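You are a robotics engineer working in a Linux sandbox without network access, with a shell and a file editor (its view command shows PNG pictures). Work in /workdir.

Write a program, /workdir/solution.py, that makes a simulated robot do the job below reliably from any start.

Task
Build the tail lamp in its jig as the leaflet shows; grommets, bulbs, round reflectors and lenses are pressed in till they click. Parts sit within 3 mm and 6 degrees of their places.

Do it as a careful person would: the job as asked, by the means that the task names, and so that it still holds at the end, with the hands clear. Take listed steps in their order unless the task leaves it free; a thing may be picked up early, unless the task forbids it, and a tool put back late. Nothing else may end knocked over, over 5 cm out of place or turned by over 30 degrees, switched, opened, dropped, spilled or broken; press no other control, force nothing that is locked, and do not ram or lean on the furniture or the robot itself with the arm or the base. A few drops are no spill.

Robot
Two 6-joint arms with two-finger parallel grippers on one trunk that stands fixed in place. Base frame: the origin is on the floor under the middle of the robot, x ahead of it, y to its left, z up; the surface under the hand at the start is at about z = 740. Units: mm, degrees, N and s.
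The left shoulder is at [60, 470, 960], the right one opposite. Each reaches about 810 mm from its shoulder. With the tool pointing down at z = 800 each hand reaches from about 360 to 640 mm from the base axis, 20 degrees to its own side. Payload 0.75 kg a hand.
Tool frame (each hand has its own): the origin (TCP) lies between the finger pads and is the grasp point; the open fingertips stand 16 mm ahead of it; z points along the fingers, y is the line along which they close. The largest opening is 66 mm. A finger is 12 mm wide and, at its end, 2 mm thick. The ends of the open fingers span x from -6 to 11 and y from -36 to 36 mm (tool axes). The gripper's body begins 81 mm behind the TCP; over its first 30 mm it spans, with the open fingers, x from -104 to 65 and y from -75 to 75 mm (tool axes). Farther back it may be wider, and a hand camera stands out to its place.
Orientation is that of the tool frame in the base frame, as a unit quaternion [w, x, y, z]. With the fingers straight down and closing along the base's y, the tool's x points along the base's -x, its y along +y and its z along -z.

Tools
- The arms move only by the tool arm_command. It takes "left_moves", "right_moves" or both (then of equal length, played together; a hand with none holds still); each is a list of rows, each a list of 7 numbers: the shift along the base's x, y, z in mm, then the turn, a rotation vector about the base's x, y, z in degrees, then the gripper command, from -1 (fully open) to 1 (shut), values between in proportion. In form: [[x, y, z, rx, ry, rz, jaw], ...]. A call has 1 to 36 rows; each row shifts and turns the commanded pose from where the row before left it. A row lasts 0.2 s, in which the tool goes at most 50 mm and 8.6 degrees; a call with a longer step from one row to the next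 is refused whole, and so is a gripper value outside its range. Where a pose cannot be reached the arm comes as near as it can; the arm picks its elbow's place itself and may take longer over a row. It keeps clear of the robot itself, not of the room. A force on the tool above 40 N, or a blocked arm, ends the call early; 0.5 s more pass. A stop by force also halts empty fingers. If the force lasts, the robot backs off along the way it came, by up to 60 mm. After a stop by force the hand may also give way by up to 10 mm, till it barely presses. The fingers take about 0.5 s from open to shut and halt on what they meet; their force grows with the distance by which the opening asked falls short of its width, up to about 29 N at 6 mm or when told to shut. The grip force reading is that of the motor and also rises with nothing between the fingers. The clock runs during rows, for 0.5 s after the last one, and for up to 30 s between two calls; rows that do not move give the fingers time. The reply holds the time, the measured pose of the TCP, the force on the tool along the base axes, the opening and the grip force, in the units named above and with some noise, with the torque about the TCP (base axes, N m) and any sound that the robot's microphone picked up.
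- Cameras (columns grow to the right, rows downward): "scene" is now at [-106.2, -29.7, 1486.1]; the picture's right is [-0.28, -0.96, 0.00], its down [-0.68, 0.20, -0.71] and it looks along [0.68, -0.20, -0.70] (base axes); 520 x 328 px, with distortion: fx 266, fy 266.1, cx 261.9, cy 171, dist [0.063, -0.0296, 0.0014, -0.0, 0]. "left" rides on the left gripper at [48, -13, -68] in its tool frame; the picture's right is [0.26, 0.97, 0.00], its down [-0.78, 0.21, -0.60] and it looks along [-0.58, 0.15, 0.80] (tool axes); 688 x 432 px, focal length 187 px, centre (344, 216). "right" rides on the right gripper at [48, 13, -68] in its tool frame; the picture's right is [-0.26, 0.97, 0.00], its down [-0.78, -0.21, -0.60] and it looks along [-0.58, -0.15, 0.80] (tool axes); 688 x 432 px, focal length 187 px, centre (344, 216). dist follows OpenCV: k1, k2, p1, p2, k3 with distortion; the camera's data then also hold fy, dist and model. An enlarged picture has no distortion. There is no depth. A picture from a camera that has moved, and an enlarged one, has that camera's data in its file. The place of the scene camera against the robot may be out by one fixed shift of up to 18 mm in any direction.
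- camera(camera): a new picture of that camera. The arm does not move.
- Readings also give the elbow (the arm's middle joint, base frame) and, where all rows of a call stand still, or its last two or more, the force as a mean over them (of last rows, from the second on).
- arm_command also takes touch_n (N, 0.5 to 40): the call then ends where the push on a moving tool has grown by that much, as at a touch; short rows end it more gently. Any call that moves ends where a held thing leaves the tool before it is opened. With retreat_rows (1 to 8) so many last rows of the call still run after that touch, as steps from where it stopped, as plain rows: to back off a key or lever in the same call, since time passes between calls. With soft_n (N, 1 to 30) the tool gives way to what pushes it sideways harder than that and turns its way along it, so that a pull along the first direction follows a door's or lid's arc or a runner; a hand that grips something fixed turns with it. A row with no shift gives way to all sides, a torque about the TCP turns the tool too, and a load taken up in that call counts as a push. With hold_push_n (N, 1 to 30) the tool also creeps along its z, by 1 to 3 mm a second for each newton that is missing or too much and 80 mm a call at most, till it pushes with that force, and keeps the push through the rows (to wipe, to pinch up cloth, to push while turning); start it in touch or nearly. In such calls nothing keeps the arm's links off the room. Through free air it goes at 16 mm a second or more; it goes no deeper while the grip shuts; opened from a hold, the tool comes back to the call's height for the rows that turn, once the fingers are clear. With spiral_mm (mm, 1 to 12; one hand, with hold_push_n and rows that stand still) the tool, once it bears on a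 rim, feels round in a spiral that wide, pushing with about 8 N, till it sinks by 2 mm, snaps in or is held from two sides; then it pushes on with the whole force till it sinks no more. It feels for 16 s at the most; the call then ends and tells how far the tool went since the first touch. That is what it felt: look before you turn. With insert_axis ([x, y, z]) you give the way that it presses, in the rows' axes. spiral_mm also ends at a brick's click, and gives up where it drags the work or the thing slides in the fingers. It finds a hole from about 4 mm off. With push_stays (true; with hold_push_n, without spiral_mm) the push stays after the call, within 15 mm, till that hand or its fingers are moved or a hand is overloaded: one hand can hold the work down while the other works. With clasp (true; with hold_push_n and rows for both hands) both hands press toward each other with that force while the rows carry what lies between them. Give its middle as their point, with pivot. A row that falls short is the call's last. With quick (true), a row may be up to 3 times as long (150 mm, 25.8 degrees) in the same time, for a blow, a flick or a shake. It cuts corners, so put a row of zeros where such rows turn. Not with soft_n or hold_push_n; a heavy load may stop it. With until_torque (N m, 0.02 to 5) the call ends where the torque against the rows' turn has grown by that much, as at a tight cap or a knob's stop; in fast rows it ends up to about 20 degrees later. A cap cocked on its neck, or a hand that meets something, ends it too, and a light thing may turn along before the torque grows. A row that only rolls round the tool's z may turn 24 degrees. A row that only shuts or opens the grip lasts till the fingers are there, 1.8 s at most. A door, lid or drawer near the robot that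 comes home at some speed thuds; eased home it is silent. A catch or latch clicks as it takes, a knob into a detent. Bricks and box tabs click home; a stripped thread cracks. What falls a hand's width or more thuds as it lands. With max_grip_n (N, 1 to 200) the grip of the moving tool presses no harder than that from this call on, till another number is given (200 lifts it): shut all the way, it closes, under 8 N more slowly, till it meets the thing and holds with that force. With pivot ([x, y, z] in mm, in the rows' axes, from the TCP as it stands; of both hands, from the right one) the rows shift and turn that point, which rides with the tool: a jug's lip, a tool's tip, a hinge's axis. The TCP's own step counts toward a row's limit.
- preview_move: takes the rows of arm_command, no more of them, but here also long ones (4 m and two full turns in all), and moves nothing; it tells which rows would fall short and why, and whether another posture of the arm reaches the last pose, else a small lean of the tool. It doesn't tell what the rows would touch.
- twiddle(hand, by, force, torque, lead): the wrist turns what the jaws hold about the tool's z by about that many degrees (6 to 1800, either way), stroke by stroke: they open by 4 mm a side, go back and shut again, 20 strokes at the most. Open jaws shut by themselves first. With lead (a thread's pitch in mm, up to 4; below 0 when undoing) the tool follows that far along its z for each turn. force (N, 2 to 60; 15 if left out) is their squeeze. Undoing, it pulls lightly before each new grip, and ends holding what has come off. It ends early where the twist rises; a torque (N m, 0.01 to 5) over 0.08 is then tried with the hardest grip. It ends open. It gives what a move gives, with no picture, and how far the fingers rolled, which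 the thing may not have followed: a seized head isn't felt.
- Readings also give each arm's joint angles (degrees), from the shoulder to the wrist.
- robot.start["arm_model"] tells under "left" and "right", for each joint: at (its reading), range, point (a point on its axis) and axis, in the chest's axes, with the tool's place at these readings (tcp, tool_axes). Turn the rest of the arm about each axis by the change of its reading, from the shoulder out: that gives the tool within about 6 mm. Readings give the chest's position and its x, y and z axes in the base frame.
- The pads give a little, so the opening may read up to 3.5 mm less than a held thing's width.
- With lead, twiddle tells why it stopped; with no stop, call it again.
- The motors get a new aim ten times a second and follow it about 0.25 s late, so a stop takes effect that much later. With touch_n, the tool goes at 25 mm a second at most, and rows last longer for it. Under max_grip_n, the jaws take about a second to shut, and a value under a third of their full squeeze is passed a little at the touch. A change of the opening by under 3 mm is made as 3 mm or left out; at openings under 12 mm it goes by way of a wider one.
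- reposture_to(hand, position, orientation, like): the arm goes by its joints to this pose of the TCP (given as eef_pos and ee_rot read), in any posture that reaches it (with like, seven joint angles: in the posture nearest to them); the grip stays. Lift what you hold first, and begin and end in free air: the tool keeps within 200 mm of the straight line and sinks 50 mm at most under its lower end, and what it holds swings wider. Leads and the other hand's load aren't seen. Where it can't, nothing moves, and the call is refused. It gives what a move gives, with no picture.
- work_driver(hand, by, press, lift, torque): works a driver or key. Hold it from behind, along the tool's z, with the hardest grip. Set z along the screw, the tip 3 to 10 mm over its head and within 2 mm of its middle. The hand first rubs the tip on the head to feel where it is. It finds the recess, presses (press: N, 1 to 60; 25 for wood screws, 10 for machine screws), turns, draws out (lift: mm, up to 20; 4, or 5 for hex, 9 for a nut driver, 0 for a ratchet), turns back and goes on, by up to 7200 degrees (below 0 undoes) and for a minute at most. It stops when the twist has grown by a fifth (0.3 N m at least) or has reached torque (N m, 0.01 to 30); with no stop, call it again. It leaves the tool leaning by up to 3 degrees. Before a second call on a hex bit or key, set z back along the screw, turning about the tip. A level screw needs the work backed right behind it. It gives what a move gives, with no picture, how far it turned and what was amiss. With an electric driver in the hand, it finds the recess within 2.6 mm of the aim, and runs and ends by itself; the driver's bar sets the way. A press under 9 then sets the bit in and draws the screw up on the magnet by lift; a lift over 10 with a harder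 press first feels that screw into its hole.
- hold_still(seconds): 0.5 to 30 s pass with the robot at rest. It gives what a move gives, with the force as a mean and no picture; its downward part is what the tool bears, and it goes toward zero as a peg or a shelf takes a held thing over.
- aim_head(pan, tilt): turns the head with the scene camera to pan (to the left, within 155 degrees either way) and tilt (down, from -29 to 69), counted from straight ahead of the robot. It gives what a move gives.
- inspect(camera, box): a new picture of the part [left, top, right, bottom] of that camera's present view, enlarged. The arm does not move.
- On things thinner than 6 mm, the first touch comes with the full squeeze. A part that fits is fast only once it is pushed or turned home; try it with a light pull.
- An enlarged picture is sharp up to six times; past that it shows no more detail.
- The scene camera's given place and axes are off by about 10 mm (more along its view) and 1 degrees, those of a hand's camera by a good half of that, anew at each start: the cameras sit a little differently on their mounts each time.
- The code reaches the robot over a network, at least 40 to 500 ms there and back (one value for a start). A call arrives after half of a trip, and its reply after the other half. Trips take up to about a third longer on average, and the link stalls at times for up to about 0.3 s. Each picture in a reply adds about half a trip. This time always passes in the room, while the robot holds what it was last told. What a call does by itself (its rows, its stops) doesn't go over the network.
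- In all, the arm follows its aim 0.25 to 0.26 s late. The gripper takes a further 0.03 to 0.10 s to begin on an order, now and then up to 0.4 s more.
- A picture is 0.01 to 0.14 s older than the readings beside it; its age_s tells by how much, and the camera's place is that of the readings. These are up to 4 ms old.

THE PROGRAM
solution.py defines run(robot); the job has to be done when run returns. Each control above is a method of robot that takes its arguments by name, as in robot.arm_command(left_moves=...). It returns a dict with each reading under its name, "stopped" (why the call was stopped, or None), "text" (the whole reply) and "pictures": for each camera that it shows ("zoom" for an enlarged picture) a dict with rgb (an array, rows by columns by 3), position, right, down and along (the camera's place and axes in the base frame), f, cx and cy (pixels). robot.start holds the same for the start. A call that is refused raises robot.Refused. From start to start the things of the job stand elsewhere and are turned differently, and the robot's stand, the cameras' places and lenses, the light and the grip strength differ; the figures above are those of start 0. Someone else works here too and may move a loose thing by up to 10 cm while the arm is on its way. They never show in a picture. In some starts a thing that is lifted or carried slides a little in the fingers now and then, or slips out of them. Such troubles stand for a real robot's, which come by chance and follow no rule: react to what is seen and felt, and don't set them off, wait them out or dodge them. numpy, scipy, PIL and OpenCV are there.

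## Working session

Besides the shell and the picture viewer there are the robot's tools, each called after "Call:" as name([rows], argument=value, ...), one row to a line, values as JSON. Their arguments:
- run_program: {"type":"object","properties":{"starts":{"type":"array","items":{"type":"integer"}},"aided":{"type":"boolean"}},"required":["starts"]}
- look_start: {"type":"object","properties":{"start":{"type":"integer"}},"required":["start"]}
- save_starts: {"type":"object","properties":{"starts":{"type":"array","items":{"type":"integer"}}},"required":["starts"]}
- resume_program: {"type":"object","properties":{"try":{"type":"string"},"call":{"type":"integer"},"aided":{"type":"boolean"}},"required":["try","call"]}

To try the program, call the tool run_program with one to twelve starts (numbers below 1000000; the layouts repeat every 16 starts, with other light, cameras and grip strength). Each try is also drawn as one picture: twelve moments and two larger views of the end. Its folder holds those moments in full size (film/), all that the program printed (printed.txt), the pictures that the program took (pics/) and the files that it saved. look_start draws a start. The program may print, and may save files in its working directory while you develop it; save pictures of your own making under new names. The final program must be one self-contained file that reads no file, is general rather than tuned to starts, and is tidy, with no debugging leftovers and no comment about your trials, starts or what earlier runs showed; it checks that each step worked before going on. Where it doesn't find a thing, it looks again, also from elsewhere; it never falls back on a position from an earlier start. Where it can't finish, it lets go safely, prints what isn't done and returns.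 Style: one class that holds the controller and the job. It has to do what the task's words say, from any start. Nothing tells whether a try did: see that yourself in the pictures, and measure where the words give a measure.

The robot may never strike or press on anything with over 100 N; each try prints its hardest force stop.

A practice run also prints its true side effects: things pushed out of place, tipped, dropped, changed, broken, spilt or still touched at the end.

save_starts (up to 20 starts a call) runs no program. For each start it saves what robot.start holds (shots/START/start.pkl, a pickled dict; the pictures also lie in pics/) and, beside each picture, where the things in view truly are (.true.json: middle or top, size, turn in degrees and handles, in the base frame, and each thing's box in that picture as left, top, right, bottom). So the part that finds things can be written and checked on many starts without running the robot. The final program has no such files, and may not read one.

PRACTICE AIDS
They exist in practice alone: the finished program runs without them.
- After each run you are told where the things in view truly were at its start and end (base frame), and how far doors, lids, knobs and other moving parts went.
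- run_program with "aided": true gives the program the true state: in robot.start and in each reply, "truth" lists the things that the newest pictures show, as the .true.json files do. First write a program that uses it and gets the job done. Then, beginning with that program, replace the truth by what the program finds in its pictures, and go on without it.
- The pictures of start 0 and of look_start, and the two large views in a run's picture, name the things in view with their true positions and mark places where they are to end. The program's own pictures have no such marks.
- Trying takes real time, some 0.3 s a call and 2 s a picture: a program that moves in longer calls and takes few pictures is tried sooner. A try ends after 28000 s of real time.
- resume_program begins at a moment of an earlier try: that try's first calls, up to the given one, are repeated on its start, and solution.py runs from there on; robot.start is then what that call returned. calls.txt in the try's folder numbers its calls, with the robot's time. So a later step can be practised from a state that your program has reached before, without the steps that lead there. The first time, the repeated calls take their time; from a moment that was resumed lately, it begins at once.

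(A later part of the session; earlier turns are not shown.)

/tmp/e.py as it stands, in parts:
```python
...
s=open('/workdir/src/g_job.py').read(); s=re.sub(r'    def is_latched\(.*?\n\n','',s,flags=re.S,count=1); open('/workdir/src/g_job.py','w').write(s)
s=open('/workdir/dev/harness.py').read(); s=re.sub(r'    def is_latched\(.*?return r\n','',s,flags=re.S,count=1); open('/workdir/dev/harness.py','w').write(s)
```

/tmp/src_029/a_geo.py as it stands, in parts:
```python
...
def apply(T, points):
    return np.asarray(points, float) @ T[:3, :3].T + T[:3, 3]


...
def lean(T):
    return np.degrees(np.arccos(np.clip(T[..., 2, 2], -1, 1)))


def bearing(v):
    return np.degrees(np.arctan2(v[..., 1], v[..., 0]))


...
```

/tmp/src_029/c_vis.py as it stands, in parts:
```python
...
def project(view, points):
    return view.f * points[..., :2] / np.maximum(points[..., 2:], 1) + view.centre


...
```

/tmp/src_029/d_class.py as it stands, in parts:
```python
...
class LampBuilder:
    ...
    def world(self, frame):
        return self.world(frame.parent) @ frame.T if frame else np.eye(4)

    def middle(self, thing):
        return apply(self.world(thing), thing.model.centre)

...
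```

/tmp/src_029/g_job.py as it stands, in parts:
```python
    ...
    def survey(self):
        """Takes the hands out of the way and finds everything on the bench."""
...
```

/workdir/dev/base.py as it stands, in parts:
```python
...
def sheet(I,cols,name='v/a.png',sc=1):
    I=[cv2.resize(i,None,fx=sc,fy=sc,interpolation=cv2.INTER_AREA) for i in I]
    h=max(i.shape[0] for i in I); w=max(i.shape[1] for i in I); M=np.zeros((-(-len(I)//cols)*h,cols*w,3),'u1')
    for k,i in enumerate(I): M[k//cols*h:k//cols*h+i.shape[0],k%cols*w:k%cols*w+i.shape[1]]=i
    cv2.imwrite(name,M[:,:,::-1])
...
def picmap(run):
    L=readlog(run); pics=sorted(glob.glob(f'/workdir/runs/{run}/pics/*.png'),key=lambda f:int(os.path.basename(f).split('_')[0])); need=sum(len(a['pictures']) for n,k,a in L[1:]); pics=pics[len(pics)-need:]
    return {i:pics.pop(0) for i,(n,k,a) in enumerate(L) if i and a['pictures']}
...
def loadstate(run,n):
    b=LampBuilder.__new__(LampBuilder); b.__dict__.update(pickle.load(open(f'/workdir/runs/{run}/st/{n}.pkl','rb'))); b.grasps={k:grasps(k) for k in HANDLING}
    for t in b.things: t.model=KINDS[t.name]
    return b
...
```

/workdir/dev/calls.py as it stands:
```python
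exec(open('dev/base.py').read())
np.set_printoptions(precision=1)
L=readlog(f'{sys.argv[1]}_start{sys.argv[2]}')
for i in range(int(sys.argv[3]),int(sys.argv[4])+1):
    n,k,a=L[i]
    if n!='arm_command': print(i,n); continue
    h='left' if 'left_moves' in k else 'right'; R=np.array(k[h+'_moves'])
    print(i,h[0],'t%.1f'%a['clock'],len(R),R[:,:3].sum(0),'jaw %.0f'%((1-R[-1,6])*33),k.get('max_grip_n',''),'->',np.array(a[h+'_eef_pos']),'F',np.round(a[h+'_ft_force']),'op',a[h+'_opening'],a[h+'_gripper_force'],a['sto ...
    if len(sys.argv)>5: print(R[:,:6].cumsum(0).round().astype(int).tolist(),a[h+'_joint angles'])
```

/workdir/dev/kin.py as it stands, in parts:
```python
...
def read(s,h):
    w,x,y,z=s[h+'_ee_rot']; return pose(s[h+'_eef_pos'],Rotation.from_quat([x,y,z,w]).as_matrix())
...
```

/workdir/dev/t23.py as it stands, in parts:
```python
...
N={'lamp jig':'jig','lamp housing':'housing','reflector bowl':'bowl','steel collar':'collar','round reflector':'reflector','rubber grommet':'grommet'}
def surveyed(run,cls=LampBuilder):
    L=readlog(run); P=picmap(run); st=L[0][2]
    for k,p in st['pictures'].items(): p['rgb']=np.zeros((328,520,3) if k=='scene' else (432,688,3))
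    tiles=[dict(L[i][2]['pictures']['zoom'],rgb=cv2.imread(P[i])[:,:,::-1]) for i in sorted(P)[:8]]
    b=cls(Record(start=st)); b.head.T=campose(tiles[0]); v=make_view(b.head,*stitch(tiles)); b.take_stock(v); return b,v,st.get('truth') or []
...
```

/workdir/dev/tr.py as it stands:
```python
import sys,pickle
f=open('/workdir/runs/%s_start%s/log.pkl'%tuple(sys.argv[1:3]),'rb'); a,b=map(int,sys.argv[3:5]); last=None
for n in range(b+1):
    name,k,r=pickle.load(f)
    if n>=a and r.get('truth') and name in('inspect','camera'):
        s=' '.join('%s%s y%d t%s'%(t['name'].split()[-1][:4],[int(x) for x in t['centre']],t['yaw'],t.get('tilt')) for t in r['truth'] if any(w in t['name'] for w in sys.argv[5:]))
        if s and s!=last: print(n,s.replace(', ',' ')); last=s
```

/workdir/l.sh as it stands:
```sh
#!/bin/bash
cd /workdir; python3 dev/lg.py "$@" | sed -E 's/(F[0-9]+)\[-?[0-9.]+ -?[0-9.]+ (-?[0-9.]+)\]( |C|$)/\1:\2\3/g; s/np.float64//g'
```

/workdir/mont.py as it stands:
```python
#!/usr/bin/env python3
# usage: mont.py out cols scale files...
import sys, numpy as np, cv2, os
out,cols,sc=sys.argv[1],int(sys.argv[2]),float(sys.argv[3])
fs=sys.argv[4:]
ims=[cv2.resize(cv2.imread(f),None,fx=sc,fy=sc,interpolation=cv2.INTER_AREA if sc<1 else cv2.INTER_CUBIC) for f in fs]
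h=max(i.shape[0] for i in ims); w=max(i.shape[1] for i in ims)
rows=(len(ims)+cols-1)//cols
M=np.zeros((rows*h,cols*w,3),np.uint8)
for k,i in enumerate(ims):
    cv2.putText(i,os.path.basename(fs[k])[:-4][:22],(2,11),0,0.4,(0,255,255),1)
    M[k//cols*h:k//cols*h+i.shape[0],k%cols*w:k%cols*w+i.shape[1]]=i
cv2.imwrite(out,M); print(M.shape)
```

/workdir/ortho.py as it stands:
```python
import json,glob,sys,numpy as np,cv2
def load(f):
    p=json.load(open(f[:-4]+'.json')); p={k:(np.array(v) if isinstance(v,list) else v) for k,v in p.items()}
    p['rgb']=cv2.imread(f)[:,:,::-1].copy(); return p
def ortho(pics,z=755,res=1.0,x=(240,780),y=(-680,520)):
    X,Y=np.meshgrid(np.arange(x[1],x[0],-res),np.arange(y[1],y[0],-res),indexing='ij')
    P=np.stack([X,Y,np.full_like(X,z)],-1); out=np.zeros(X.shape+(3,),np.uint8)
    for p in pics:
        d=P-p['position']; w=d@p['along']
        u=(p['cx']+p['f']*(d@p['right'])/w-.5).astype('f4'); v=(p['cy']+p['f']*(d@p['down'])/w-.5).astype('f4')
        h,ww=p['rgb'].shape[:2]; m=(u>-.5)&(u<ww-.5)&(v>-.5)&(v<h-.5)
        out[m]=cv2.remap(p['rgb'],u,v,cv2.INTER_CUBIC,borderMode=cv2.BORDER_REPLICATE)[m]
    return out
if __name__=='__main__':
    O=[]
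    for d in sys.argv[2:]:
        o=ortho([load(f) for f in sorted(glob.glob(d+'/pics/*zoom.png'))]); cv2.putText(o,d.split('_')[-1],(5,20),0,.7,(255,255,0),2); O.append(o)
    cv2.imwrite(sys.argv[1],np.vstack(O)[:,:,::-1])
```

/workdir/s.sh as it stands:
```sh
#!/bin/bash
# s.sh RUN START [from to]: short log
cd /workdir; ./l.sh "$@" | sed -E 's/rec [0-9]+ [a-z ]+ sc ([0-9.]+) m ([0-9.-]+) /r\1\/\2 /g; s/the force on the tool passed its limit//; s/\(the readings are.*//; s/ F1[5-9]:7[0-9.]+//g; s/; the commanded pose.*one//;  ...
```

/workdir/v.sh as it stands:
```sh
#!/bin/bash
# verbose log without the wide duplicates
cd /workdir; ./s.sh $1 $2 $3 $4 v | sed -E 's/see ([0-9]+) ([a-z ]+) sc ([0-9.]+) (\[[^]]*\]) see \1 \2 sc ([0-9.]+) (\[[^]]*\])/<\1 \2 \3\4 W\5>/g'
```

```bash
cd /workdir && ls runs/029_start65/o | awk '$0>="0738" && $0<="0835"' | tr '\n' ' '; python3 dev/tr.py 029 65 700 835 "amber lens" | cut -c1-200 | head -30; cd runs/029_start65/o; python3 /workdir/mont.py /workdir/v/a.png 3 0.75 0740_amberlens.jpg 0740_amberlensW.jpg 0805_Ramberlens.jpg 0807_Ramberlens.jpg 0809_Ramberlens.jpg 0830_Ramberlens.jpg
```

```text
0738_housing.jpg 0738_housingW.jpg 0738_redlens.jpg 0738_redlensW.jpg 0740_amberlens.jpg 0740_amberlensW.jpg 0740_lenstray.jpg 0750_survey.jpg 0752_amberlens.jpg 0752_amberlensW.jpg 0752_lenstray.jpg 0754_amberlens.jpg 0754_amberlensW.jpg 0763_amberlens.jpg 0763_amberlensW.jpg 0763_housing.jpg 0763_housingW.jpg 0765_amberlens.jpg 0765_amberlensW.jpg 0765_housing.jpg 0765_housingW.jpg 0772_amberlens.jpg 0772_amberlensW.jpg 0772_housing.jpg 0772_housingW.jpg 0776_amberlens.jpg 0776_amberlensW.jpg 0776_housing.jpg 0776_housingW.jpg 0779_housing.jpg 0793_amberlens.jpg 0793_amberlensW.jpg 0793_housing.jpg 0793_housingW.jpg 0803_survey.jpg 0805_Ramberlens.jpg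 0805_housing.jpg 0805_jig.jpg 0807_Ramberlens.jpg 0807_housing.jpg 0807_lenstray.jpg 0809_Ramberlens.jpg 0809_housing.jpg 0809_lenstray.jpg 0812_amberlens.jpg 0812_amberlensW.jpg 0821_amberlens.jpg 0821_amberlensW.jpg 0821_bulbtray.jpg 0829_Ramberlens.jpg 0829_amberlens.jpg 0829_amberlensW.jpg 0829_lenstray.jpg 0831_Ramberlens.jpg 0831_amberlens.jpg 0831_amberlensW.jpg 0831_lenstray.jpg 0834_Ramberlens.jpg 0834_jig.jpg 0834_lenstray.jpg 701 lens[521 193 767] y-88 t0 lens[436 190 767] y-88 t0
763 lens[426 59 835] y-92 t1 lens[436 190 767] y-88 t0
765 lens[429 60 818] y-92 t1 lens[436 190 767] y-88 t0
772 lens[430 60 804] y-92 t1 lens[436 190 767] y-88 t0
776 lens[430 60 804] y-92 t0 lens[436 190 767] y-88 t0
779 lens[428 59 811] y-89 t2 lens[436 190 767] y-88 t0
793 lens[429 57 829] y-90 t1 lens[436 190 767] y-88 t0
796 lens[180 620 1030] y-180 t1 lens[436 190 767] y-88 t0
805 lens[179 620 1029] y-180 t1 lens[436 190 767] y-88 t0
812 lens[306 763 18] y163 t180 lens[436 190 767] y-88 t0
821 lens[306 763 18] y163 t180 lens[593 0 790] y-135 t0
829 lens[306 763 18] y163 t180 lens[596 5 758] y-137 t0[ WARN:0@0.028] global loadsave.cpp:275 findDecoder imread_('0830_Ramberlens.jpg'): can't open/read file: check file path/integrity
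Traceback (most recent call last):
  File "/workdir/mont.py", line 6, in <module>
    ims=[cv2.resize(cv2.imread(f),None,fx=sc,fy=sc,interpolation=cv2.INTER_AREA if sc<1 else cv2.INTER_CUBIC) for f in fs]
         ~~~~~~~~~~^^^^^^^^^^^^^^^^^^^^^^^^^^^^^^^^^^^^^^^^^^^^^^^^^^^^^^^^^^^^^^^^^^^^^^^^^^^^^^^^^^^^^^^^^^
cv2.error: OpenCV(4.12.0) /io/opencv/modules/imgproc/src/resize.cpp:4208: error: (-215:Assertion failed) !ssize.empty() in function 'resize'
```

View /workdir/v/a.png

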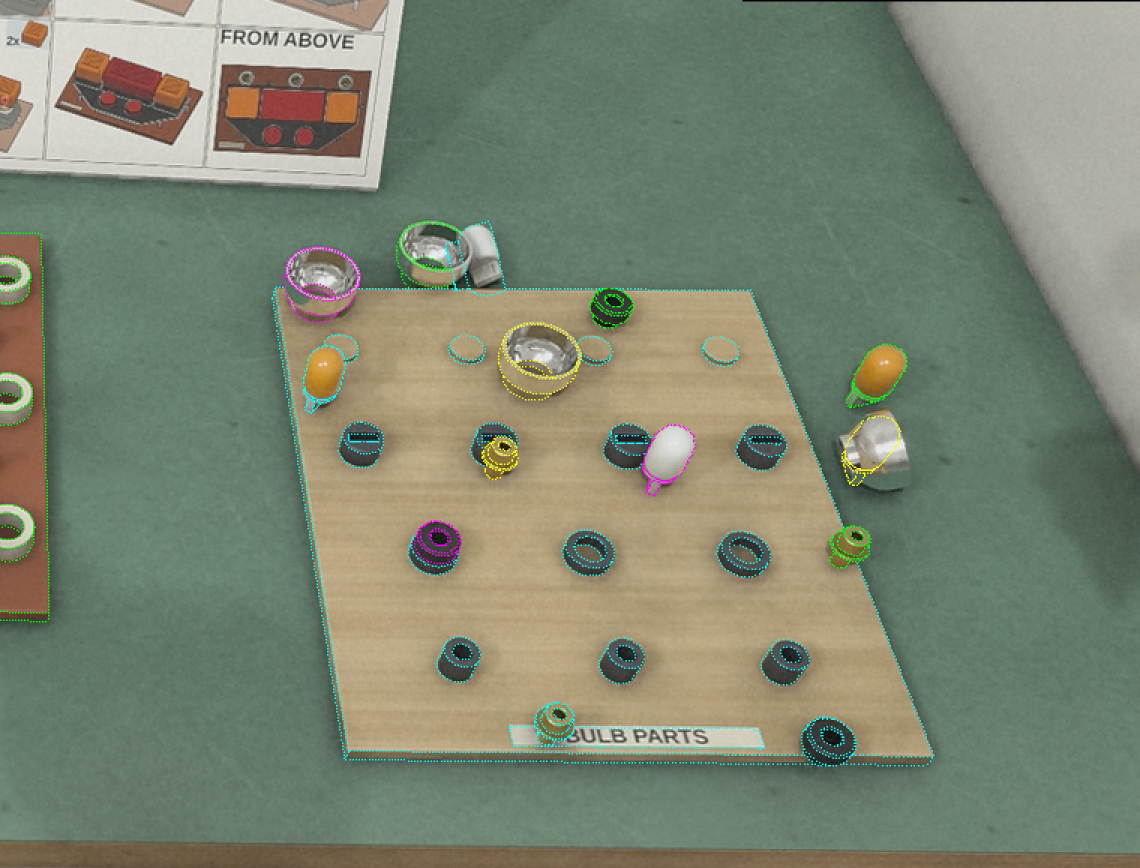

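```bash
cd /workdir && python3 dev/calls.py 029 65 771 797 | cut -c1-150; ./v.sh 029 65 772 794 | cut -c1-900;  cd runs/029_start65/o; python3 /workdir/mont.py /workdir/v/a.png 3 0.7 0740_amberlensW.jpg 0776_amberlens.jpg 0776_amberlensW.jpg 0779_housing.jpg 0793_amberlensW.jpg 0752_amberlens.jpg
```

```text
771 l t1265.4 2 [ 4.6 -1.5 18.7] jaw 0  -> [431.4  69.1 818.9] F [ 5. -6.  3.] op 55.0 30.1  
772 inspect
773 l t1267.3 2 [-0.4  0.3 -0.6] jaw 0  -> [431.4  69.1 819. ] F [ 3. -3.  2.] op 55.0 29.8  
774 l t1268.7 3 [0. 0. 0.] jaw 62 200 -> [430.2  70.3 812.7] F [ 5. -7. -1.] op 62.0 0.0  
775 l t1270.3 4 [ 0.  -0.4 33.2] jaw 62  -> [428.8  72.2 838.5] F [ 1. -0. -3.] op 62.0 0.1  
776 inspect
777 l t1273.1 5 [-2.   2.5 -8.8] jaw 24  -> [429.5  71.7 844.6] F [ 0. -2. -2.] op 53.0 29.8  
778 l t1274.4 3 [0. 0. 0.] jaw 24 200 -> [429.3  71.9 844.5] F [ 1. -2. -1.] op 53.0 30.2  
779 inspect
780 l t1276.0 2 [ 4.1 -1.5 -4.6] jaw 24  -> [431.9  69.8 844. ] F [-0.  0.  2.] op 53.0 29.9  
781 l t1277.1 2 [-3.1 -1.7 -0.6] jaw 24  -> [431.7  69.8 844. ] F [-4.  6.  2.] op 53.0 29.8  
782 l t1278.1 2 [-1.  -0.9 -0.6] jaw 24  -> [431.7  69.8 843.9] F [-3.  4.  3.] op 53.0 29.9  
783 l t1279.2 2 [-0.2 -0.2 -0.6] jaw 24  -> [431.8  69.7 843.9] F [-5.  6.  4.] op 53.0 30.2  
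784 l t1280.6 4 [ -3.    3.7 -15.4] jaw 24  -> [432.8  69.2 842.9] F [-2.  4. 15.] op 53.0 30.1  
785 l t1282.1 4 [-0.7  0.4  0.7] jaw 24  -> [432.9  69.1 843. ] F [-4.  5. 13.] op 53.0 30.2  
786 l t1283.5 4 [-2.9  3.7 -3.4] jaw 24  -> [432.6  69.4 842.8] F [ 6. -5. 15.] op 53.0 29.7  
787 l t1285.0 4 [ -0.6   2.4 -14.3] jaw 24  -> [432.8  69.2 842.8] F [-5.  6. 23.] op 53.0 30.2  
788 l t1286.4 4 [-3.2  6.3 -9.2] jaw 24  -> [432.7  69.4 841.7] F [ 2. -2. 29.] op 53.0 30.2  
789 l t1287.9 4 [ 0.5  2.2 -5. ] jaw 24  -> [432.7  69.4 841.6] F [ 4. -4. 37.] op 53.0 29.7  
790 l t1289.3 4 [-1.2  2.3 -7. ] jaw 24  -> [432.7  69.4 841.7] F [-4.  4. 37.] op 53.0 30.6  
791 l t1290.6 3 [ 13.7 -19.3  56.8] jaw 24  -> [432.6  69.3 841.6] F [ 2. -2.  2.] op 53.0 30.1  
792 l t1292.0 3 [ 0.8 -1.2 33.8] jaw 24  -> [431.1  70.1 860.5] F [ 1. -2. -3.] op 53.0 29.7  
793 inspect
794 l t1294.6 4 [-2.4  1.8 23.5] jaw 24  -> [429.6  70.9 881.7] F [ 0. -1. -3.] op 53.0 29.9  
795 l t1299.7 22 [-241.2  547.4  151.4] jaw 24  -> [ 192.6  613.  1060.9] F [3. 1. 1.] op 52.8 30.3  
796 inspect
797 inspect
 <772 amber lens 0.77[0.4 0.5 -0.2 0.9 -0.8 1.4] W0.76> <772 housing 0.70[-0.2 -0.3 -0.4 0.2 0.1 -0.1] W0.69> inhand 772 [0 0.1 -0.1 0.6 -0.7 1.1] <776 housing 0.62[0.1 0.3 -0.4 -0.1 0.1 -0.1] W0.66> <776 amber lens 0.76[0 0.1 -1 -0.4 -1.4 0.6] W0.77>
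PRESS 776 [0.1 -0.1 -0.8] 1.3 see 779 housing sc 0.57 [0.1 -0.7 1.4 0 -0.2 -0.1] set 783 4 [1 0.6 2] F4[433.7 55.7 828.2]0.0[-2 4 15]53.0 F10[433.8 55.7 828.2]0.0[-4 5 13]53.0 F16[433.6 55.9 828.1]0.0[6 -5 15]53.0 F22[433.7 55.7 828.1]0.0[-5 6 23]53.0 F26[433.6 56 827]0.0[2 -2 29]53.0 F30[433.6 56 826.9]0.0[4 -4 37]53.0 F34[433.6 56 827]0.0[-4 4 37]53.0 slant 1 left <793 housing 0.43[0.3 0.5 0.6 0.1 -0.2 0] W0.46> <793 amber lens 0.58[0.7 1 11 -1.8 -1.3 3.7] W0.60> NIS37
SETBACK 793 the amber lens is not home
(604, 1446, 3)
```

View /workdir/v/a.png

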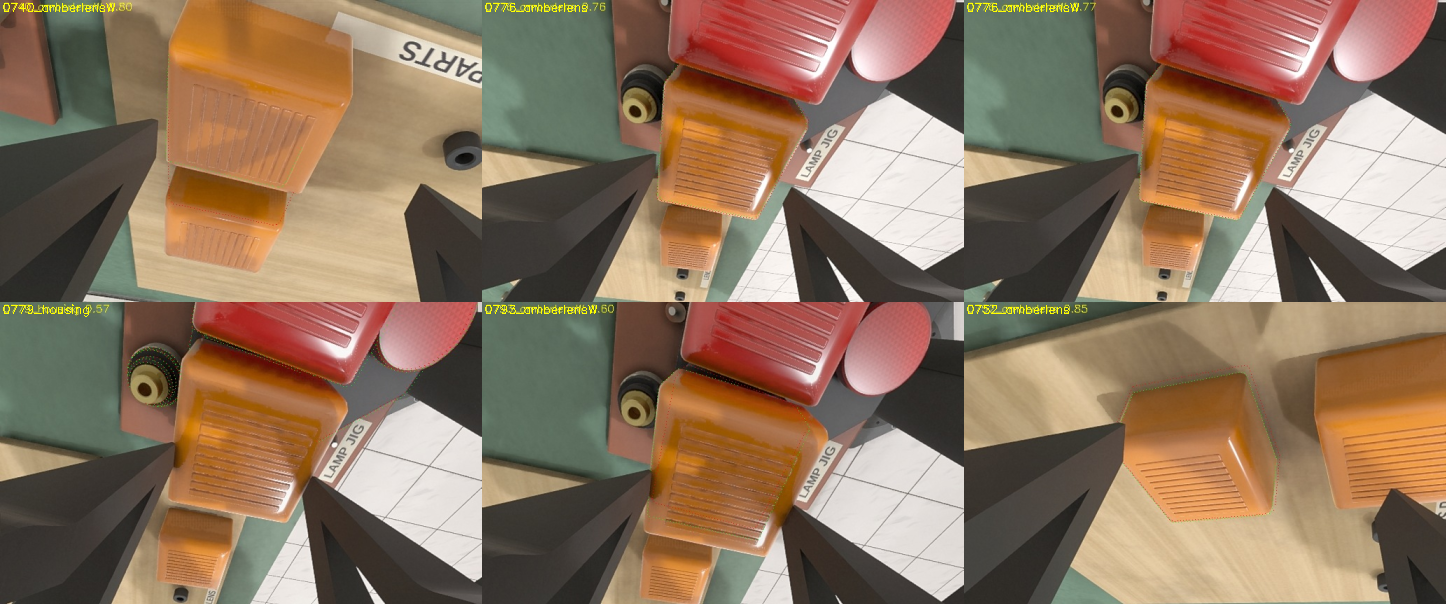

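```bash
cd /workdir; ls runs/029_start65/o | grep survey | head -3; python3 - <<'E'
import cv2,glob
f=sorted(glob.glob('/workdir/runs/029_start65/o/*survey.jpg'))
a=cv2.imread(f[0]); print(a.shape); cv2.imwrite('/workdir/v/a.png',cv2.resize(a[0:520,150:1050],None,fx=1.5,fy=1.5,interpolation=cv2.INTER_CUBIC))
E
./v.sh 029 65 0 60 | cut -c1-1500 | head -5
```

```text
0011_survey.jpg
0750_survey.jpg
0803_survey.jpg
(633, 1920, 3)
 NIS19 NIS34 see 13 fingers sc 0.86 [-5.3 0.5 0.5 -0.4 0.4 -0.1] see 14 jig sc 0.80 [-21.9 -1.6 -6.5 -3.1 0.3 2.2] see 14 housing sc 0.58 [-0.3 -6.7 5.9 -0.5 0.3 0.3] see 16 fingers sc 0.84 [-0.3 0.1 0.7 -0.2 0 -0.4] see 17 housing sc 0.56 [1.2 -3.6 6 0.5 -0.8 -0.3] see 17 lens tray sc 0.74 [-1.8 -0.1 1.5 0.2 0.3 -0.3] see 19 jig sc 0.74 [1.1 0.5 -1.2 -0.2 -0.5 -0.2] see 19 bulb tray sc 0.55 [-2.3 -1.9 4.1 -0.5 -0.1 -0.5] NIS20 see 21 housing sc 0.61 [-2 -0.7 -0.7 -0.5 0.9 0] see 21 bulb tray sc 0.62 [2.9 0.3 -3.9 -0.1 -0.5 0.1] see 23 jig sc 0.79 [-0.2 0.3 -0.7 -0.3 -0.2 0.1] see 23 housing sc 0.59 [-0.2 -1.9 1.3 0.1 0.4 0.4] see 26 fingers sc 0.83 [-0.6 2.2 1.2 -0.5 -0.7 0.4] see 27 jig sc 0.77 [-10.5 -0.9 -3.1 -0.1 -0.8 0.2] see 27 lens tray sc 0.69 [-4.7 -0.5 7.1 0.9 0 0] NIS19 see 29 fingers sc 0.90 [0 0.1 -0.1 0.2 -0.5 0.3] see 30 bulb tray sc 0.68 [-2.5 -4.9 -2.2 -1.2 0.1 -0.1] see 30 jig sc 0.00 [0 -1.3 -4.4 -0.2 -0.7 0.4] see 32 jig sc 0.74 [-1.4 2.2 0.5 0.7 -0.1 -0.1] see 32 housing sc 0.55 [-0.6 -1.5 3.1 -0.1 0.5 0.3] see 34 bulb tray sc 0.67 [-0.2 -1.8 0.7 -0.7 -0.6 -0.2] see 36 jig sc 0.75 [-1.5 -0.4 -1.5 -0.5 -0.2 -0.2] see 36 lens tray sc 0.76 [-1.7 -0.3 2.4 0.5 0.1 0]
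SLIDE right [593.1 -40.6] -91 -> [428.1 -40.6] -91 <38 jig 0.80[-2.5 -1.1 -2.5 -0.2 -1 0.2] W0.82> set 39 1 [0.2 0.7 1.7] set 41 2 [0.9 0.5 0.3] grip 42 32.0 29.8 F15[534.4 -37.6 758.3]0.0[15 1 -11]32.2 F15[534.2 -37.4 758.4]0.0[18 3 -14]32.2 F15[534.2 -37.3 758.5]0.0[23 5 -14]32.5 F16[533.6 -36.6 758.8]0.0[22 5 -19]32.5 F16[531.3 -35.1 758.8]0.0[24 4 -18]32.5 F16[530.4 -34.2 759]0.0[30 6 -16]32.5 F17[527.3 -33 758.9]0.0[31 7 -17]32.5 F18[520.7 -30.5 759]0.0[30 6 -16]32.5 F18[511.9 -28.5 759.1]0.0[29 7 -18]32.5 F17[502.3 -27.5 759.1]0.0[28 6 -16]32.5 F17[493.8 -26.7 759]0.0[26 6 -17]32.5 F17[482.7 -26.1 759]0.0[26 8 -19]32.5 F17[472.8 -26.6 759.1]0.0[25 8 -19]32.2 F17[463.2 -26.6 759.2]0.0[23 7 -17]32.2 F16[454.7 -27.4 759.2]0.0[22 7 -17]32.2 F16[447.2 -27.7 759]0.0[21 8 -19]32.2 F16[438.6 -28.1 759.1]0.0[21 7 -19]32.2 F16[429.6 -28.7 759.3]0.0[18 7 -19]32.2
```

View /workdir/v/a.png

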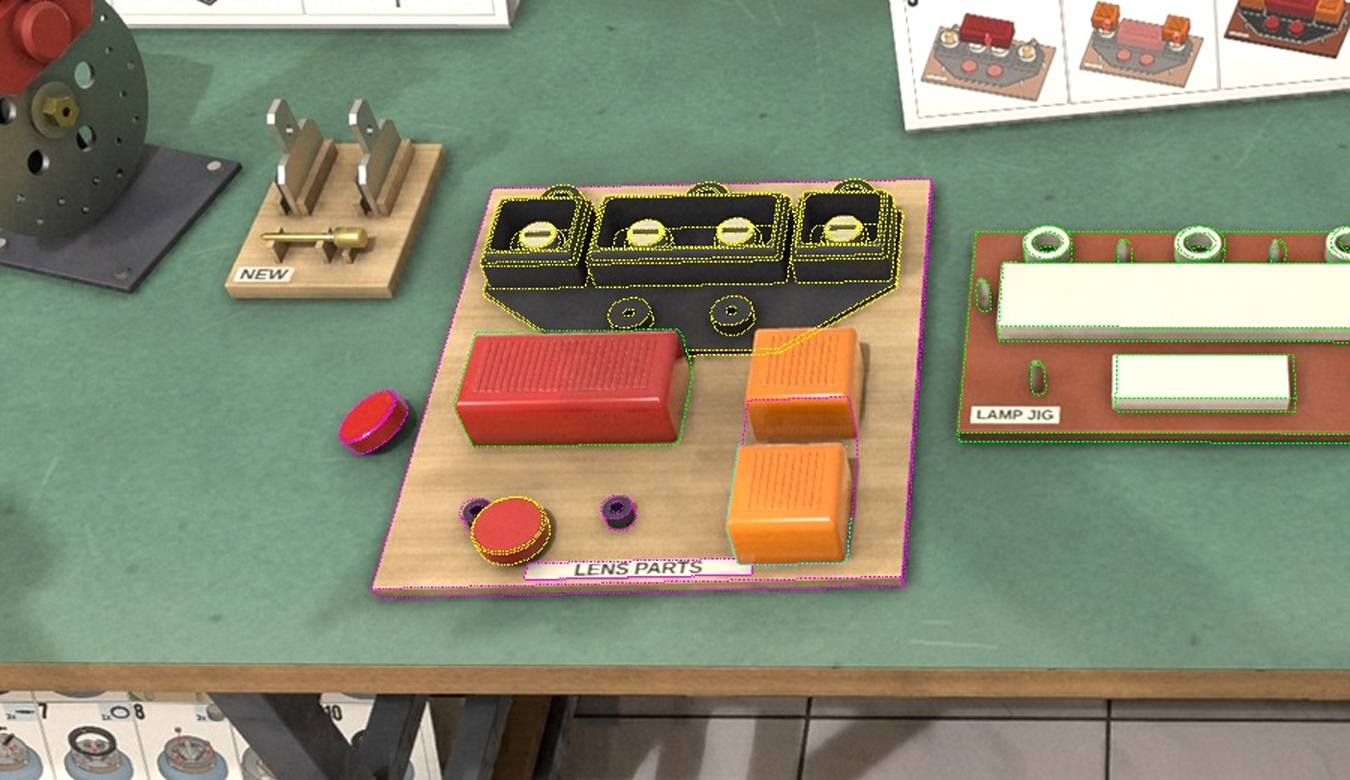

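```bash
cd /workdir && cat > dev/t34.py <<'E'
exec(open('dev/t23.py').read().split("if __name__")[0])
WHO=sys.argv[2:]
class D(LampBuilder):
    def recognise(s,view,thing,pixel):
        f=super().recognise(view,thing,pixel)
        if thing.name in WHO and f.merit>.2: print(thing.name,pixel.round(),apply(f.world,thing.model.centre).round(),apply(s.world(view.camera)@f.T,thing.model.centre).round(),'l%d y%d sc%.2f m%.2f col%.2f sp%.2f'%(lean(f.world),bearing(f.world[:,0]),f.score,f.merit,f.colour,f.spill),f.propped)
        return f
    def adopt(s,view,thing,fit):
        super().adopt(view,thing,fit)
        if thing.name in WHO: print(' ADOPT',thing.name,s.middle(thing).round())
    def surprise(s,r,H):
        x=super().surprise(r,H)
        if x>12: print('NIS',x)
        return x
b,v,tr=surveyed(sys.argv[1],D)
print([(t['name'],t['centre'],t['tilt']) for t in tr if N.get(t['name'],t['name']) in WHO])
E
python3 dev/t34.py 029_start65 "amber lens" "red lens"
```

```text
NIS 18.9295770231113
NIS 33.57360718232106
red lens [534. 254.] [523. 307. 760.] [531. 311. 752.] l2 y90 sc0.66 m0.59 col0.93 sp0.27 False
red lens [474. 264.] [524. 322. 759.] [531. 325. 752.] l0 y91 sc0.53 m0.40 col0.88 sp0.34 False
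red lens [594. 264.] [525. 286. 759.] [532. 289. 751.] l1 y92 sc0.53 m0.27 col0.82 sp0.49 False
 ADOPT red lens [526. 309. 758.]
amber lens [686. 248.] [527. 179. 759.] [528. 180. 758.] l1 y90 sc0.57 m0.56 col0.96 sp0.44 False
amber lens [668. 344.] [444. 179. 759.] [447. 180. 754.] l1 y91 sc0.61 m0.73 col0.97 sp0.20 False
 ADOPT amber lens [444. 179. 758.]
amber lens [656. 284.] [470. 178. 759.] [474. 180. 753.] l0 y0 sc0.64 m0.56 col0.81 sp0.26 False
amber lens [716. 284.] [474. 179. 759.] [477. 180. 755.] l0 y2 sc0.66 m0.60 col0.92 sp0.28 False
 ADOPT amber lens [474. 178. 758.]
[('amber lens', [521.0, 193.0, 767.0], 0), ('red lens', [517.0, 323.0, 767.0], 0), ('amber lens', [436.0, 190.0, 767.0], 0)]
```

```bash
cd /workdir && ./s.sh 029 72 420 560 | cut -c1-330 | head -14; python3 dev/tr.py 029 72 420 640 "red lens" | head -8;  python3 dev/tr.py 029 66 430 560 "red lens" | head -4; python3 dev/tr.py 029 70 790 900 "red lens" | head -4; python3 dev/tr.py 029 66 890 1060 "amber lens" | head -8
```

```text
 grip 426 55.0 29.3 DROP red lens 430 14 20 [386 11 841]
SETBACK 430 test drop
@442 EXAM red lens [426 30 759] lean 2 cost 1.5 right NIS22 e[-1.2 -2.5 1.4] yaw 0/0 tilt 11/166
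TAKE red lens right w56 cost 0.6 gtilt 15 slant 16 seat [0 0] grip 451 55.7 29.0
hover 459 [-0.9 0.2 10.6] F0:7.7 F4:7.7 F7:7.3 F7:7.3
hover 465 [0.1 0.5 10.3] F0:7.4 F4:7.3 F7:7.4 F7:7.3
hover 473 [0.8 0.2 9.3] F0:8 F4:8.1 F7:8 F7:7.9
hover 481 [-0.8 -1.2 9.2] F0:8.9 F4:8.3 F7:8.2 F7:7.9
hover 491 [0.2 2.1 10.9] F0:8 F4:8 F7:8 F7:8.1
hover 497 [0.8 -1.8 9.5] F0:8.4 F4:8.1 F7:8.1 F7:7.8
hover 507 [-1.3 0.4 10.1] F0:8.5 F4:7.7 F7:7.6 F7:7.5
hover 513 [1.1 0.6 9.9] F0:8.1 F4:8.1 F7:8 F7:7.7
hover 522 [-0.9 -1.9 11.2] F0:8.2 F4:7.9 F7:7.9 F7:7.9
SETBACK 527 the red lens does not go in F2:762.3
421 lens[373 225 767] y-81 t0
435 lens[422 35 766] y0 t166
454 lens[364 -60 824] y-1 t176
456 lens[362 -58 816] y0 t179
472 lens[364 -59 812] y-1 t179
488 lens[365 -59 815] y-1 t178
504 lens[363 -59 813] y-1 t179
520 lens[365 -59 814] y0 t179
430 lens[442 222 767] y-90 t0
446 lens[502 183 767] y-43 t180
463 lens[369 -62 831] y-4 t179
465 lens[374 -64 814] y-3 t178
805 lens[451 78 764] y112 t174
824 lens[339 -26 832] y87 t179
826 lens[339 -28 815] y87 t180
844 lens[339 -27 814] y87 t180
901 lens[417 89 767] y-90 t0 lens[326 98 767] y122 t180
910 lens[417 89 767] y-90 t0 lens[339 125 767] y122 t180
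920 lens[280 -53 832] y177 t0 lens[339 125 767] y122 t180
922 lens[283 -56 819] y176 t1 lens[339 125 767] y122 t180
930 lens[283 -57 804] y176 t0 lens[339 125 767] y122 t180
945 lens[283 -57 803] y176 t0 lens[339 125 767] y122 t180
959 lens[283 -57 803] y176 t0 lens[466 -69 825] y86 t179
962 lens[283 -57 803] y176 t0 lens[467 -67 812] y87 t176
```

```bash
cd /workdir && cat > dev/t36.py <<'E'
exec(open('dev/base.py').read())
I=[]
for run,n in (('029_start72',444),('029_start66',455),('029_start70',814),('029_start65',752)):
    P=picmap(run); n=min(P,key=lambda k:abs(k-n)); I.append(cv2.imread(P[n])[:,:,::-1])
for run,n,pt in (('029_start72',442,(422,35,766)),('029_start66',908,(326,98,767))):
    f=min(glob.glob(f'runs/{run}/o/*survey.jpg'),key=lambda f:abs(int(os.path.basename(f)[:4])-n)); b=loadstate(run,int(os.path.basename(f)[:4])); u,v=project(b.overview,apply(inv(b.world(b.head)),pt)).astype(int)
    I.append(cv2.resize(cv2.copyMakeBorder(cv2.imread(f),200,200,200,200,0)[v+92:v+308,u+28:u+372,::-1],None,fx=2,fy=2,interpolation=cv2.INTER_CUBIC))
sheet(I,3,sc=.72)
E
python3 dev/t36.py
```

```text
(no output)
```

View /workdir/v/a.png

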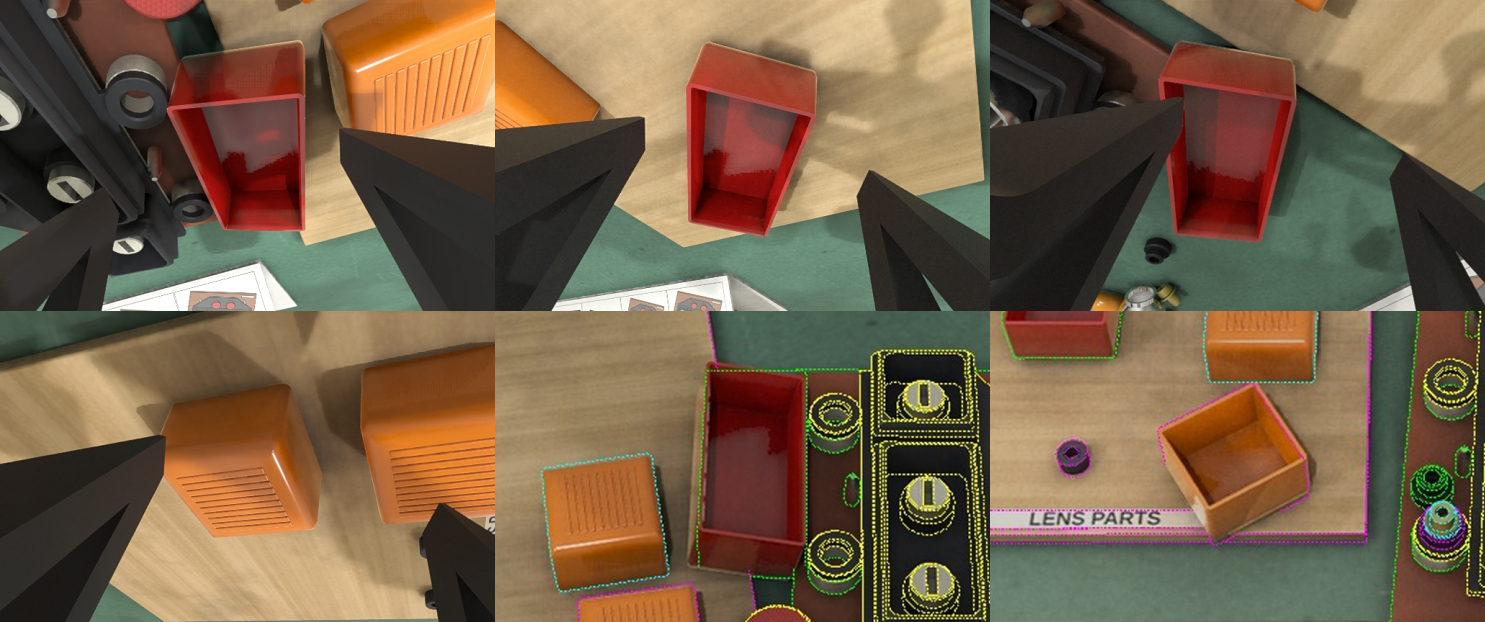

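```bash
cd /workdir; ./s.sh 029 71 195 400 | cut -c1-300 | grep -v '^hover' | head -14; python3 dev/tr.py 029 71 225 320 "steel collar" | head -8; echo; ./s.sh 029 73 255 345 | cut -c1-300 | head; python3 dev/tr.py 029 73 262 300 "reflector bowl" | head -3; echo; ./s.sh 029 70 170 470 | cut -c1-300 | grep -v '^hover' | head -24
```

```text
 F4:1.7 F7:1.7
PRESS 202 [0.3 0 1.5] 0.4 F4:783.2 F10:783.1 F22:783 F26:782C slant 1 right DONE grommet tries 1 t=428 [0 0 0] ?
@216 EXAM collar [431 -361 761] lean 1 cost -0.0 right r0.64/0.89 lean 1 moved [-0.2 0.5 0.1] e[6 3 -0.1] tilt 1/0
TAKE collar right w13 cost -0.0 gtilt 7 slant 7 seat [92 48] grip 224 11.6 33.1 DROP collar 228 12 14 [307 -48 823]
SETBACK 228 test drop
@240 EXAM collar [316 -52 762] lean 2 cost -0.0 right r0.31/0.44 lean 1 moved [-3.3 -3.5 0.2] r0.33/0.46 lean 1 moved [-2.8 -3.5 0.2] r0.38/0.51 lean 1 moved [-2.8 -3.8 0.2] r0.45/0.08 lean 1 moved [-1.6 1.4 0.6] r0.32/0.21 lean 103 moved [-5.6 -32.2 -12] r0.26/0.18 lean 94 moved [-8.8 -38.1 -12.3] 
SETBACK 246 there is no way to take the collar
@256 EXAM collar [521 -364 761] lean 1 cost -0.0 right r0.60/0.87 lean 1 moved [-1 0.4 0.1] e[5.8 4.2 0] tilt 0/0
TAKE collar right w13 cost -0.0 gtilt 7 slant 7 seat [92 48] grip 263 11.6 33.3
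!! 293 None pop F0:23.3 F4:23.4 F7:23.4
!! 311 stopped in row 7 (right hand):  at 42 N 
SETBACK 311 the right arm was stopped: stopped in row 7 (right hand):  at 42 N 
@330 EXAM collar [309 -131 754] lean 0 cost -0.0 right r0.68/0.90 lean 0 moved [-1.3 -1.5 -1.9] e[3.5 0.2 0] tilt 0/0
TAKE collar right w13 cost -0.1 gtilt 7 slant 7 seat [92 48] grip 339 11.6 33.2
233 coll[302 -52 784] y160 t20
235 coll[302 -52 784] y160 t20 coll[514 -368 761] y156 t0
236 coll[302 -52 784] y160 t20
240 coll[302 -52 784] y160 t20 coll[306 -456 761] y76 t0
242 coll[302 -52 784] y160 t20
251 coll[302 -52 784] y160 t20 coll[514 -368 761] y156 t0
252 coll[302 -52 784] y160 t20
256 coll[302 -52 784] y160 t20 coll[306 -456 761] y76 t0

 grip 259 40.3 33.1 DROP bowl 263 14 14 [360 -17 817]
SETBACK 263 test drop
@275 EXAM bowl [437 -81 783] lean 61 cost 2.3 right r0.29/0.04 lean 66 moved [6.5 12.6 1.6] r0.58/0.54 lean 53 moved [-46.6 10.1 2.5] r0.16/0.07 lean 60 moved [-2.9 -9.3 -0.9] r0.20/0.28 lean 70 moved [-5.4 67.7 -1] r0.23/0.25 lean 68 moved [-51.4 -8.8 -1.3] r0.57/0.70 lean 61 moved [6.1 -6.3 -0.9] 
TAKE bowl right w42 cost 1.6 gtilt 15 slant 46 seat [-27 0]
SETBACK 283 the bowl is not where it was seen
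@293 EXAM bowl [437 -80 783] lean 62 cost 1.4 right r0.47/0.20 lean 52 moved [-16.7 7.4 2.4] r0.60/0.57 lean 52 moved [-47 10.4 2.5] r0.18/0.10 lean 179 moved [8.6 -11.2 -5.5] r0.14/0.18 lean 26 moved [-3.6 68.3 -1] r0.25/0.24 lean 66 moved [-50.3 -13.1 -0.7] r0.57/0.68 lean 61 moved [-4.8 -6.2 -0.3
TAKE bowl right w42 cost 1.4 gtilt 15 slant 46 seat [-27 0]
SETBACK 301 the bowl is not where it was seen
@311 EXAM bowl [436 -80 784] lean 61 cost 1.2 right r0.23/-0.01 lean 61 moved [-13.2 7.4 1.3] r0.58/0.57 lean 54 moved [-49.6 9.4 1.7] r0.22/0.14 lean 55 moved [-13.9 -9.2 2.2] r0.29/0.19 lean 121 moved [-3.7 66.2 8] r0.22/0.27 lean 68 moved [-48.5 -6.3 1.5] r0.29/0.35 lean 63 moved [5 -4.1 1.7] r0.
TAKE bowl right w42 cost 2.7 gtilt 30 slant 32 seat [-27 0]
268 bowl[555 -272 762] y-90 t0 bowl[365 -15 789] y-58 t0 bowl[604 -401 762] y-26 t0 bowl[536 -502 762] y-31 t0

 grip 172 18.4 14.5 DROP grommet 176 11 13 [385 -22 821]
SETBACK 176 test drop survey 188 missing ['grommet']
@188 EXAM grommet [374 -265 757] lean 1 cost 13.2 right r0.81/1.12 lean 0 moved [0.7 0.7 -0.1]
TAKE grommet right w22 cost -0.1 gtilt 7 slant 7 seat [0 48] grip 195 18.0 14.3
@230 EXAM collar [504 -345 761] lean 1 cost -0.0 right r0.66/0.85 lean 0 moved [-0.7 0.1 0.1] e[-4.1 2.3 -0.2] tilt 1/0
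TAKE collar right w13 cost -0.0 gtilt 7 slant 7 seat [0 48] grip 249 0.0 23.6
SETBACK 249 the fingers did not close on the collar
@261 EXAM collar [592 -462 761] lean 1 cost -0.0 right r0.65/0.88 lean 1 moved [-1.2 -0.8 0.4] r0.75/1.04 lean 0 moved [0.6 1.7 1.2] e[-3.7 2.4 0.1] tilt 0/0
TAKE collar right w13 cost -0.0 gtilt 7 slant 7 seat [0 48] grip 272 11.7 31.1
!! 275 None thud DROP collar 276 11 22 [513 -176 877]
SETBACK 276 test drop
@288 EXAM collar [338 -382 761] lean 1 cost 5.7 right NIS27 r0.75/0.52 lean 1 moved [1 0.1 -0.1] e[-1.9 2 -0.1] tilt 1/0
TAKE collar right w13 cost -0.0 gtilt 7 slant 8 seat [0 48] grip 298 11.7 31.1
!! 367 None pop F4:18.2 F7:18.8
!! 370 None pop
SETBACK 392 the collar does not go in F2:760
@411 EXAM collar [503 -130 753] lean 1 cost 5.7 right r0.69/0.84 lean 0 moved [0.5 -3.2 -1.2] e[-4 2.1 -0.1] tilt 0/0
TAKE collar right w13 cost -0.1 gtilt 7 slant 7 seat [0 48]
SETBACK 429 the fingers did not get round the collar
@439 EXAM collar [504 -133 752] lean 0 cost 5.7 right r0.65/0.83 lean 0 moved [-1.3 2.4 0.1] e[-3 1.8 -0.1] tilt 0/0
TAKE collar right w13 cost -0.1 gtilt 7 slant 7 seat [0 48]
SETBACK 457 the fingers did not get round the collar GIVEUP collar
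@467 EXAM bowl [588 -298 762] lean 1 cost 0.0 right r0.78/0.98 lean 0 moved [-0.8 0.8 -0.2]
```

```bash
cd /workdir && python3 dev/calls.py 029 70 226 250 | cut -c1-120; ./v.sh 029 70 195 250 | cut -c1-700 | tail -8; grep -c . runs/029_start70/calls.txt
```

```text
226 r t429.2 4 [-5.3 -3.6 -8.1] jaw 0  -> [387.6 -23.1 794.5] F [ 1. -1. 24.] op 18.4 15.3  
227 r t430.2 2 [ 7.7  7.3 20.8] jaw 0  -> [387.6 -23.2 794.7] F [-1. -0. 10.] op 18.4 14.9  
228 r t431.7 3 [0. 0. 0.] jaw 28 200 -> [386.1 -23.8 789.4] F [0. 1. 1.] op 28.4 0.0  
229 r t433.2 4 [-0.3  1.6 33.9] jaw 28  -> [381.5 -27.6 803.9] F [-1.  0. -2.] op 28.4 0.0  
230 inspect
231 r t439.1 20 [  87.3 -383.7  -15. ] jaw 66  -> [ 470.8 -402.1  809.2] F [ 1. -1.  2.] op 66.0 0.1  
232 inspect
233 r t445.5 18 [ 32.   53.6 -13.2] jaw 66  -> [ 502.1 -350.9  797.1] F [-0.  0.  2.] op 66.0 0.1  
234 inspect
235 r t447.6 2 [  5.3   5.1 -15. ] jaw 22  -> [ 506.4 -341.7  782.4] F [-1.  0.  3.] op 22.1 0.2  
236 r t448.9 3 [-1.3 -6.5  7.9] jaw 22  -> [ 503.9 -346.6  782.7] F [ 5.  4. -2.] op 22.3 0.6  
237 r t450.1 3 [6.2 2.9 5.1] jaw 22  -> [ 504.5 -347.3  783. ] F [ 0. -0. -2.] op 22.1 0.0  
238 r t451.2 2 [ -2.3   2.1 -19.5] jaw 22  -> [ 507.1 -346.1  774.5] F [-2. -0.  1.] op 22.1 0.1  
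239 r t452.3 2 [ 2.6  2.4 11.4] jaw 22  -> [ 505.  -346.6  774.9] F [ 0.  0. -3.] op 22.1 0.1  
240 r t453.3 2 [1.2 0.1 1.4] jaw 22  -> [ 505.5 -346.5  775.2] F [ 1.  1. -3.] op 22.1 0.1  
241 r t454.4 2 [0.8 0.9 1.4] jaw 22  -> [ 508.4 -345.5  777.1] F [ 3.  0. -3.] op 22.1 0.0  
242 r t455.7 3 [ 0.1 -1.3 11.3] jaw 22  -> [ 506.9 -346.3  787.2] F [-0.  1. -4.] op 22.1 0.0  
243 r t456.7 2 [-1.8 -0.6 -0.9] jaw 22  -> [ 508.4 -346.   788.1] F [ 3.  2. -3.] op 22.1 0.2  
244 r t457.8 2 [0.  1.9 1.6] jaw 22  -> [ 508.2 -345.8  789.1] F [ 2.  0. -4.] op 22.1 0.0  
245 r t458.9 2 [ -6.2  -2.3 -22.3] jaw 22  -> [ 508.  -346.2  778.9] F [ 0. -0.  1.] op 22.1 0.0  
246 r t459.9 2 [ 7.   3.3 15. ] jaw 22  -> [ 505.9 -345.7  781.2] F [ 0. -0. -4.] op 22.1 0.2  
247 r t461.1 2 [ 3.1 -0.9  1.9] jaw 22  -> [ 509.1 -346.1  783. ] F [ 1. -1. -3.] op 22.1 0.1  
248 r t462.3 2 [-3.5  1.3 -2.2] jaw 22  -> [ 508.5 -344.9  783.2] F [ 2.  0. -2.] op 22.1 0.1  
249 r t463.7 3 [0. 0. 0.] jaw 0 200 -> [ 507.7 -344.7  783.2] F [-1. -0. -2.] op 0.0 23.6  
250 r t464.8 2 [-2.4 -3.2 -5.8] jaw 0  -> [ 508.5 -344.2  783.3] F [1. 1. 0.] op 0.0 24.1  
 grip 195 18.0 14.3 <198 grommet 0.76[0.1 -0.4 1.1 0.6 -0.3 -4.2] W0.76> <198 housing 0.75[-0.4 -0.9 0.3 -0.1 0.1 -0.1] W0.74> inhand 198 [0 -0.7 0.8 0.5 -0.3 -0.1] set 200 2 [3.2 2.1 6] <201 grommet 0.74[-0.1 -0.1 0 -0.3 0.4 -3.6] W0.74> <201 housing 0.73[0.2 -0.1 0.2 0 0 0] W0.72> inhand 201 [0 -0.1 0 -0.3 0.2 0] set 205 4 [2.9 2.5 8.7]
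hover 205 [2.9 2.5 18.2] F0[3.5 2.9 15.7]1.1[-2 -3 15]18.2 F4[0.8 1.4 15.5]0.3[2 1 8]18.4 F7[0.7 1.3 15.4]0.2[4 3 10]18.2 set 213 4 [0.6 0.6 5.3]
hover 213 [0.6 0.6 14.8] F0[0.9 1.2 10.3]0.2[-2 -2 16]18.4 F4[0.7 1 10.4]0.3[0 -1 14]18.2 F7[0.2 1.1 10.2]0.7[1 -1 18]18.2 set 218 1 [0.2 0.6 -2] <219 grommet 0.29[-0.2 -2.5 -1.3 -2.1 0.8 2] W0.75> <219 housing 0.77[-0.1 -0.3 0.1 0 0 0] W0.78> inhand 219 [-0.1 -0.6 7.2 0.2 1.2 0] set 223 4 [0.7 1 7.8]
hover 223 [1.7 1 17.3] F0[1.4 0.7 16]0.3[-6 -8 28]18.5C F4[1.2 0.5 16]0.1[-4 -7 17]18.5C F7[1.3 0.5 15.9]0.3[1 -1 24]18.4C <230 housing 0.78[-0.1 0.1 0.4 -0.1 0 -0.1] W0.79> <230 grommet 0.37[-0.1 0 0.6 0.5 -0.2 0.3] W0.79> DONE grommet tries 3 t=433 [0 0 0] ?
@230 EXAM collar [504 -345 761] lean 1 cost -0.0 right see 232 bulb tray sc 0.58 [0.2 -0.5 -0.1 -0.1 0.1 -0.1] r0.66/0.85 lean 0 moved [-0.7 0.1 0.1] e[-4.1 2.3 -0.2] tilt 1/0
TAKE collar right w13 cost -0.0 gtilt 7 slant 7 seat [0 48] <234 collar 0.70[1 -0.2 -0.6 -0.1 -0.5 -3.1] W0.70> set 237 3 [-4.1 -2.5 -10.9] set 241 4 [0.1 -0.7 -7] set 244 3 [-0.2 -1 -4.9] set 248 4 [0.2 -0.1 -0.9] grip 249 0.0 23.6
SETBACK 249 the fingers did not close on the collar
1334
```

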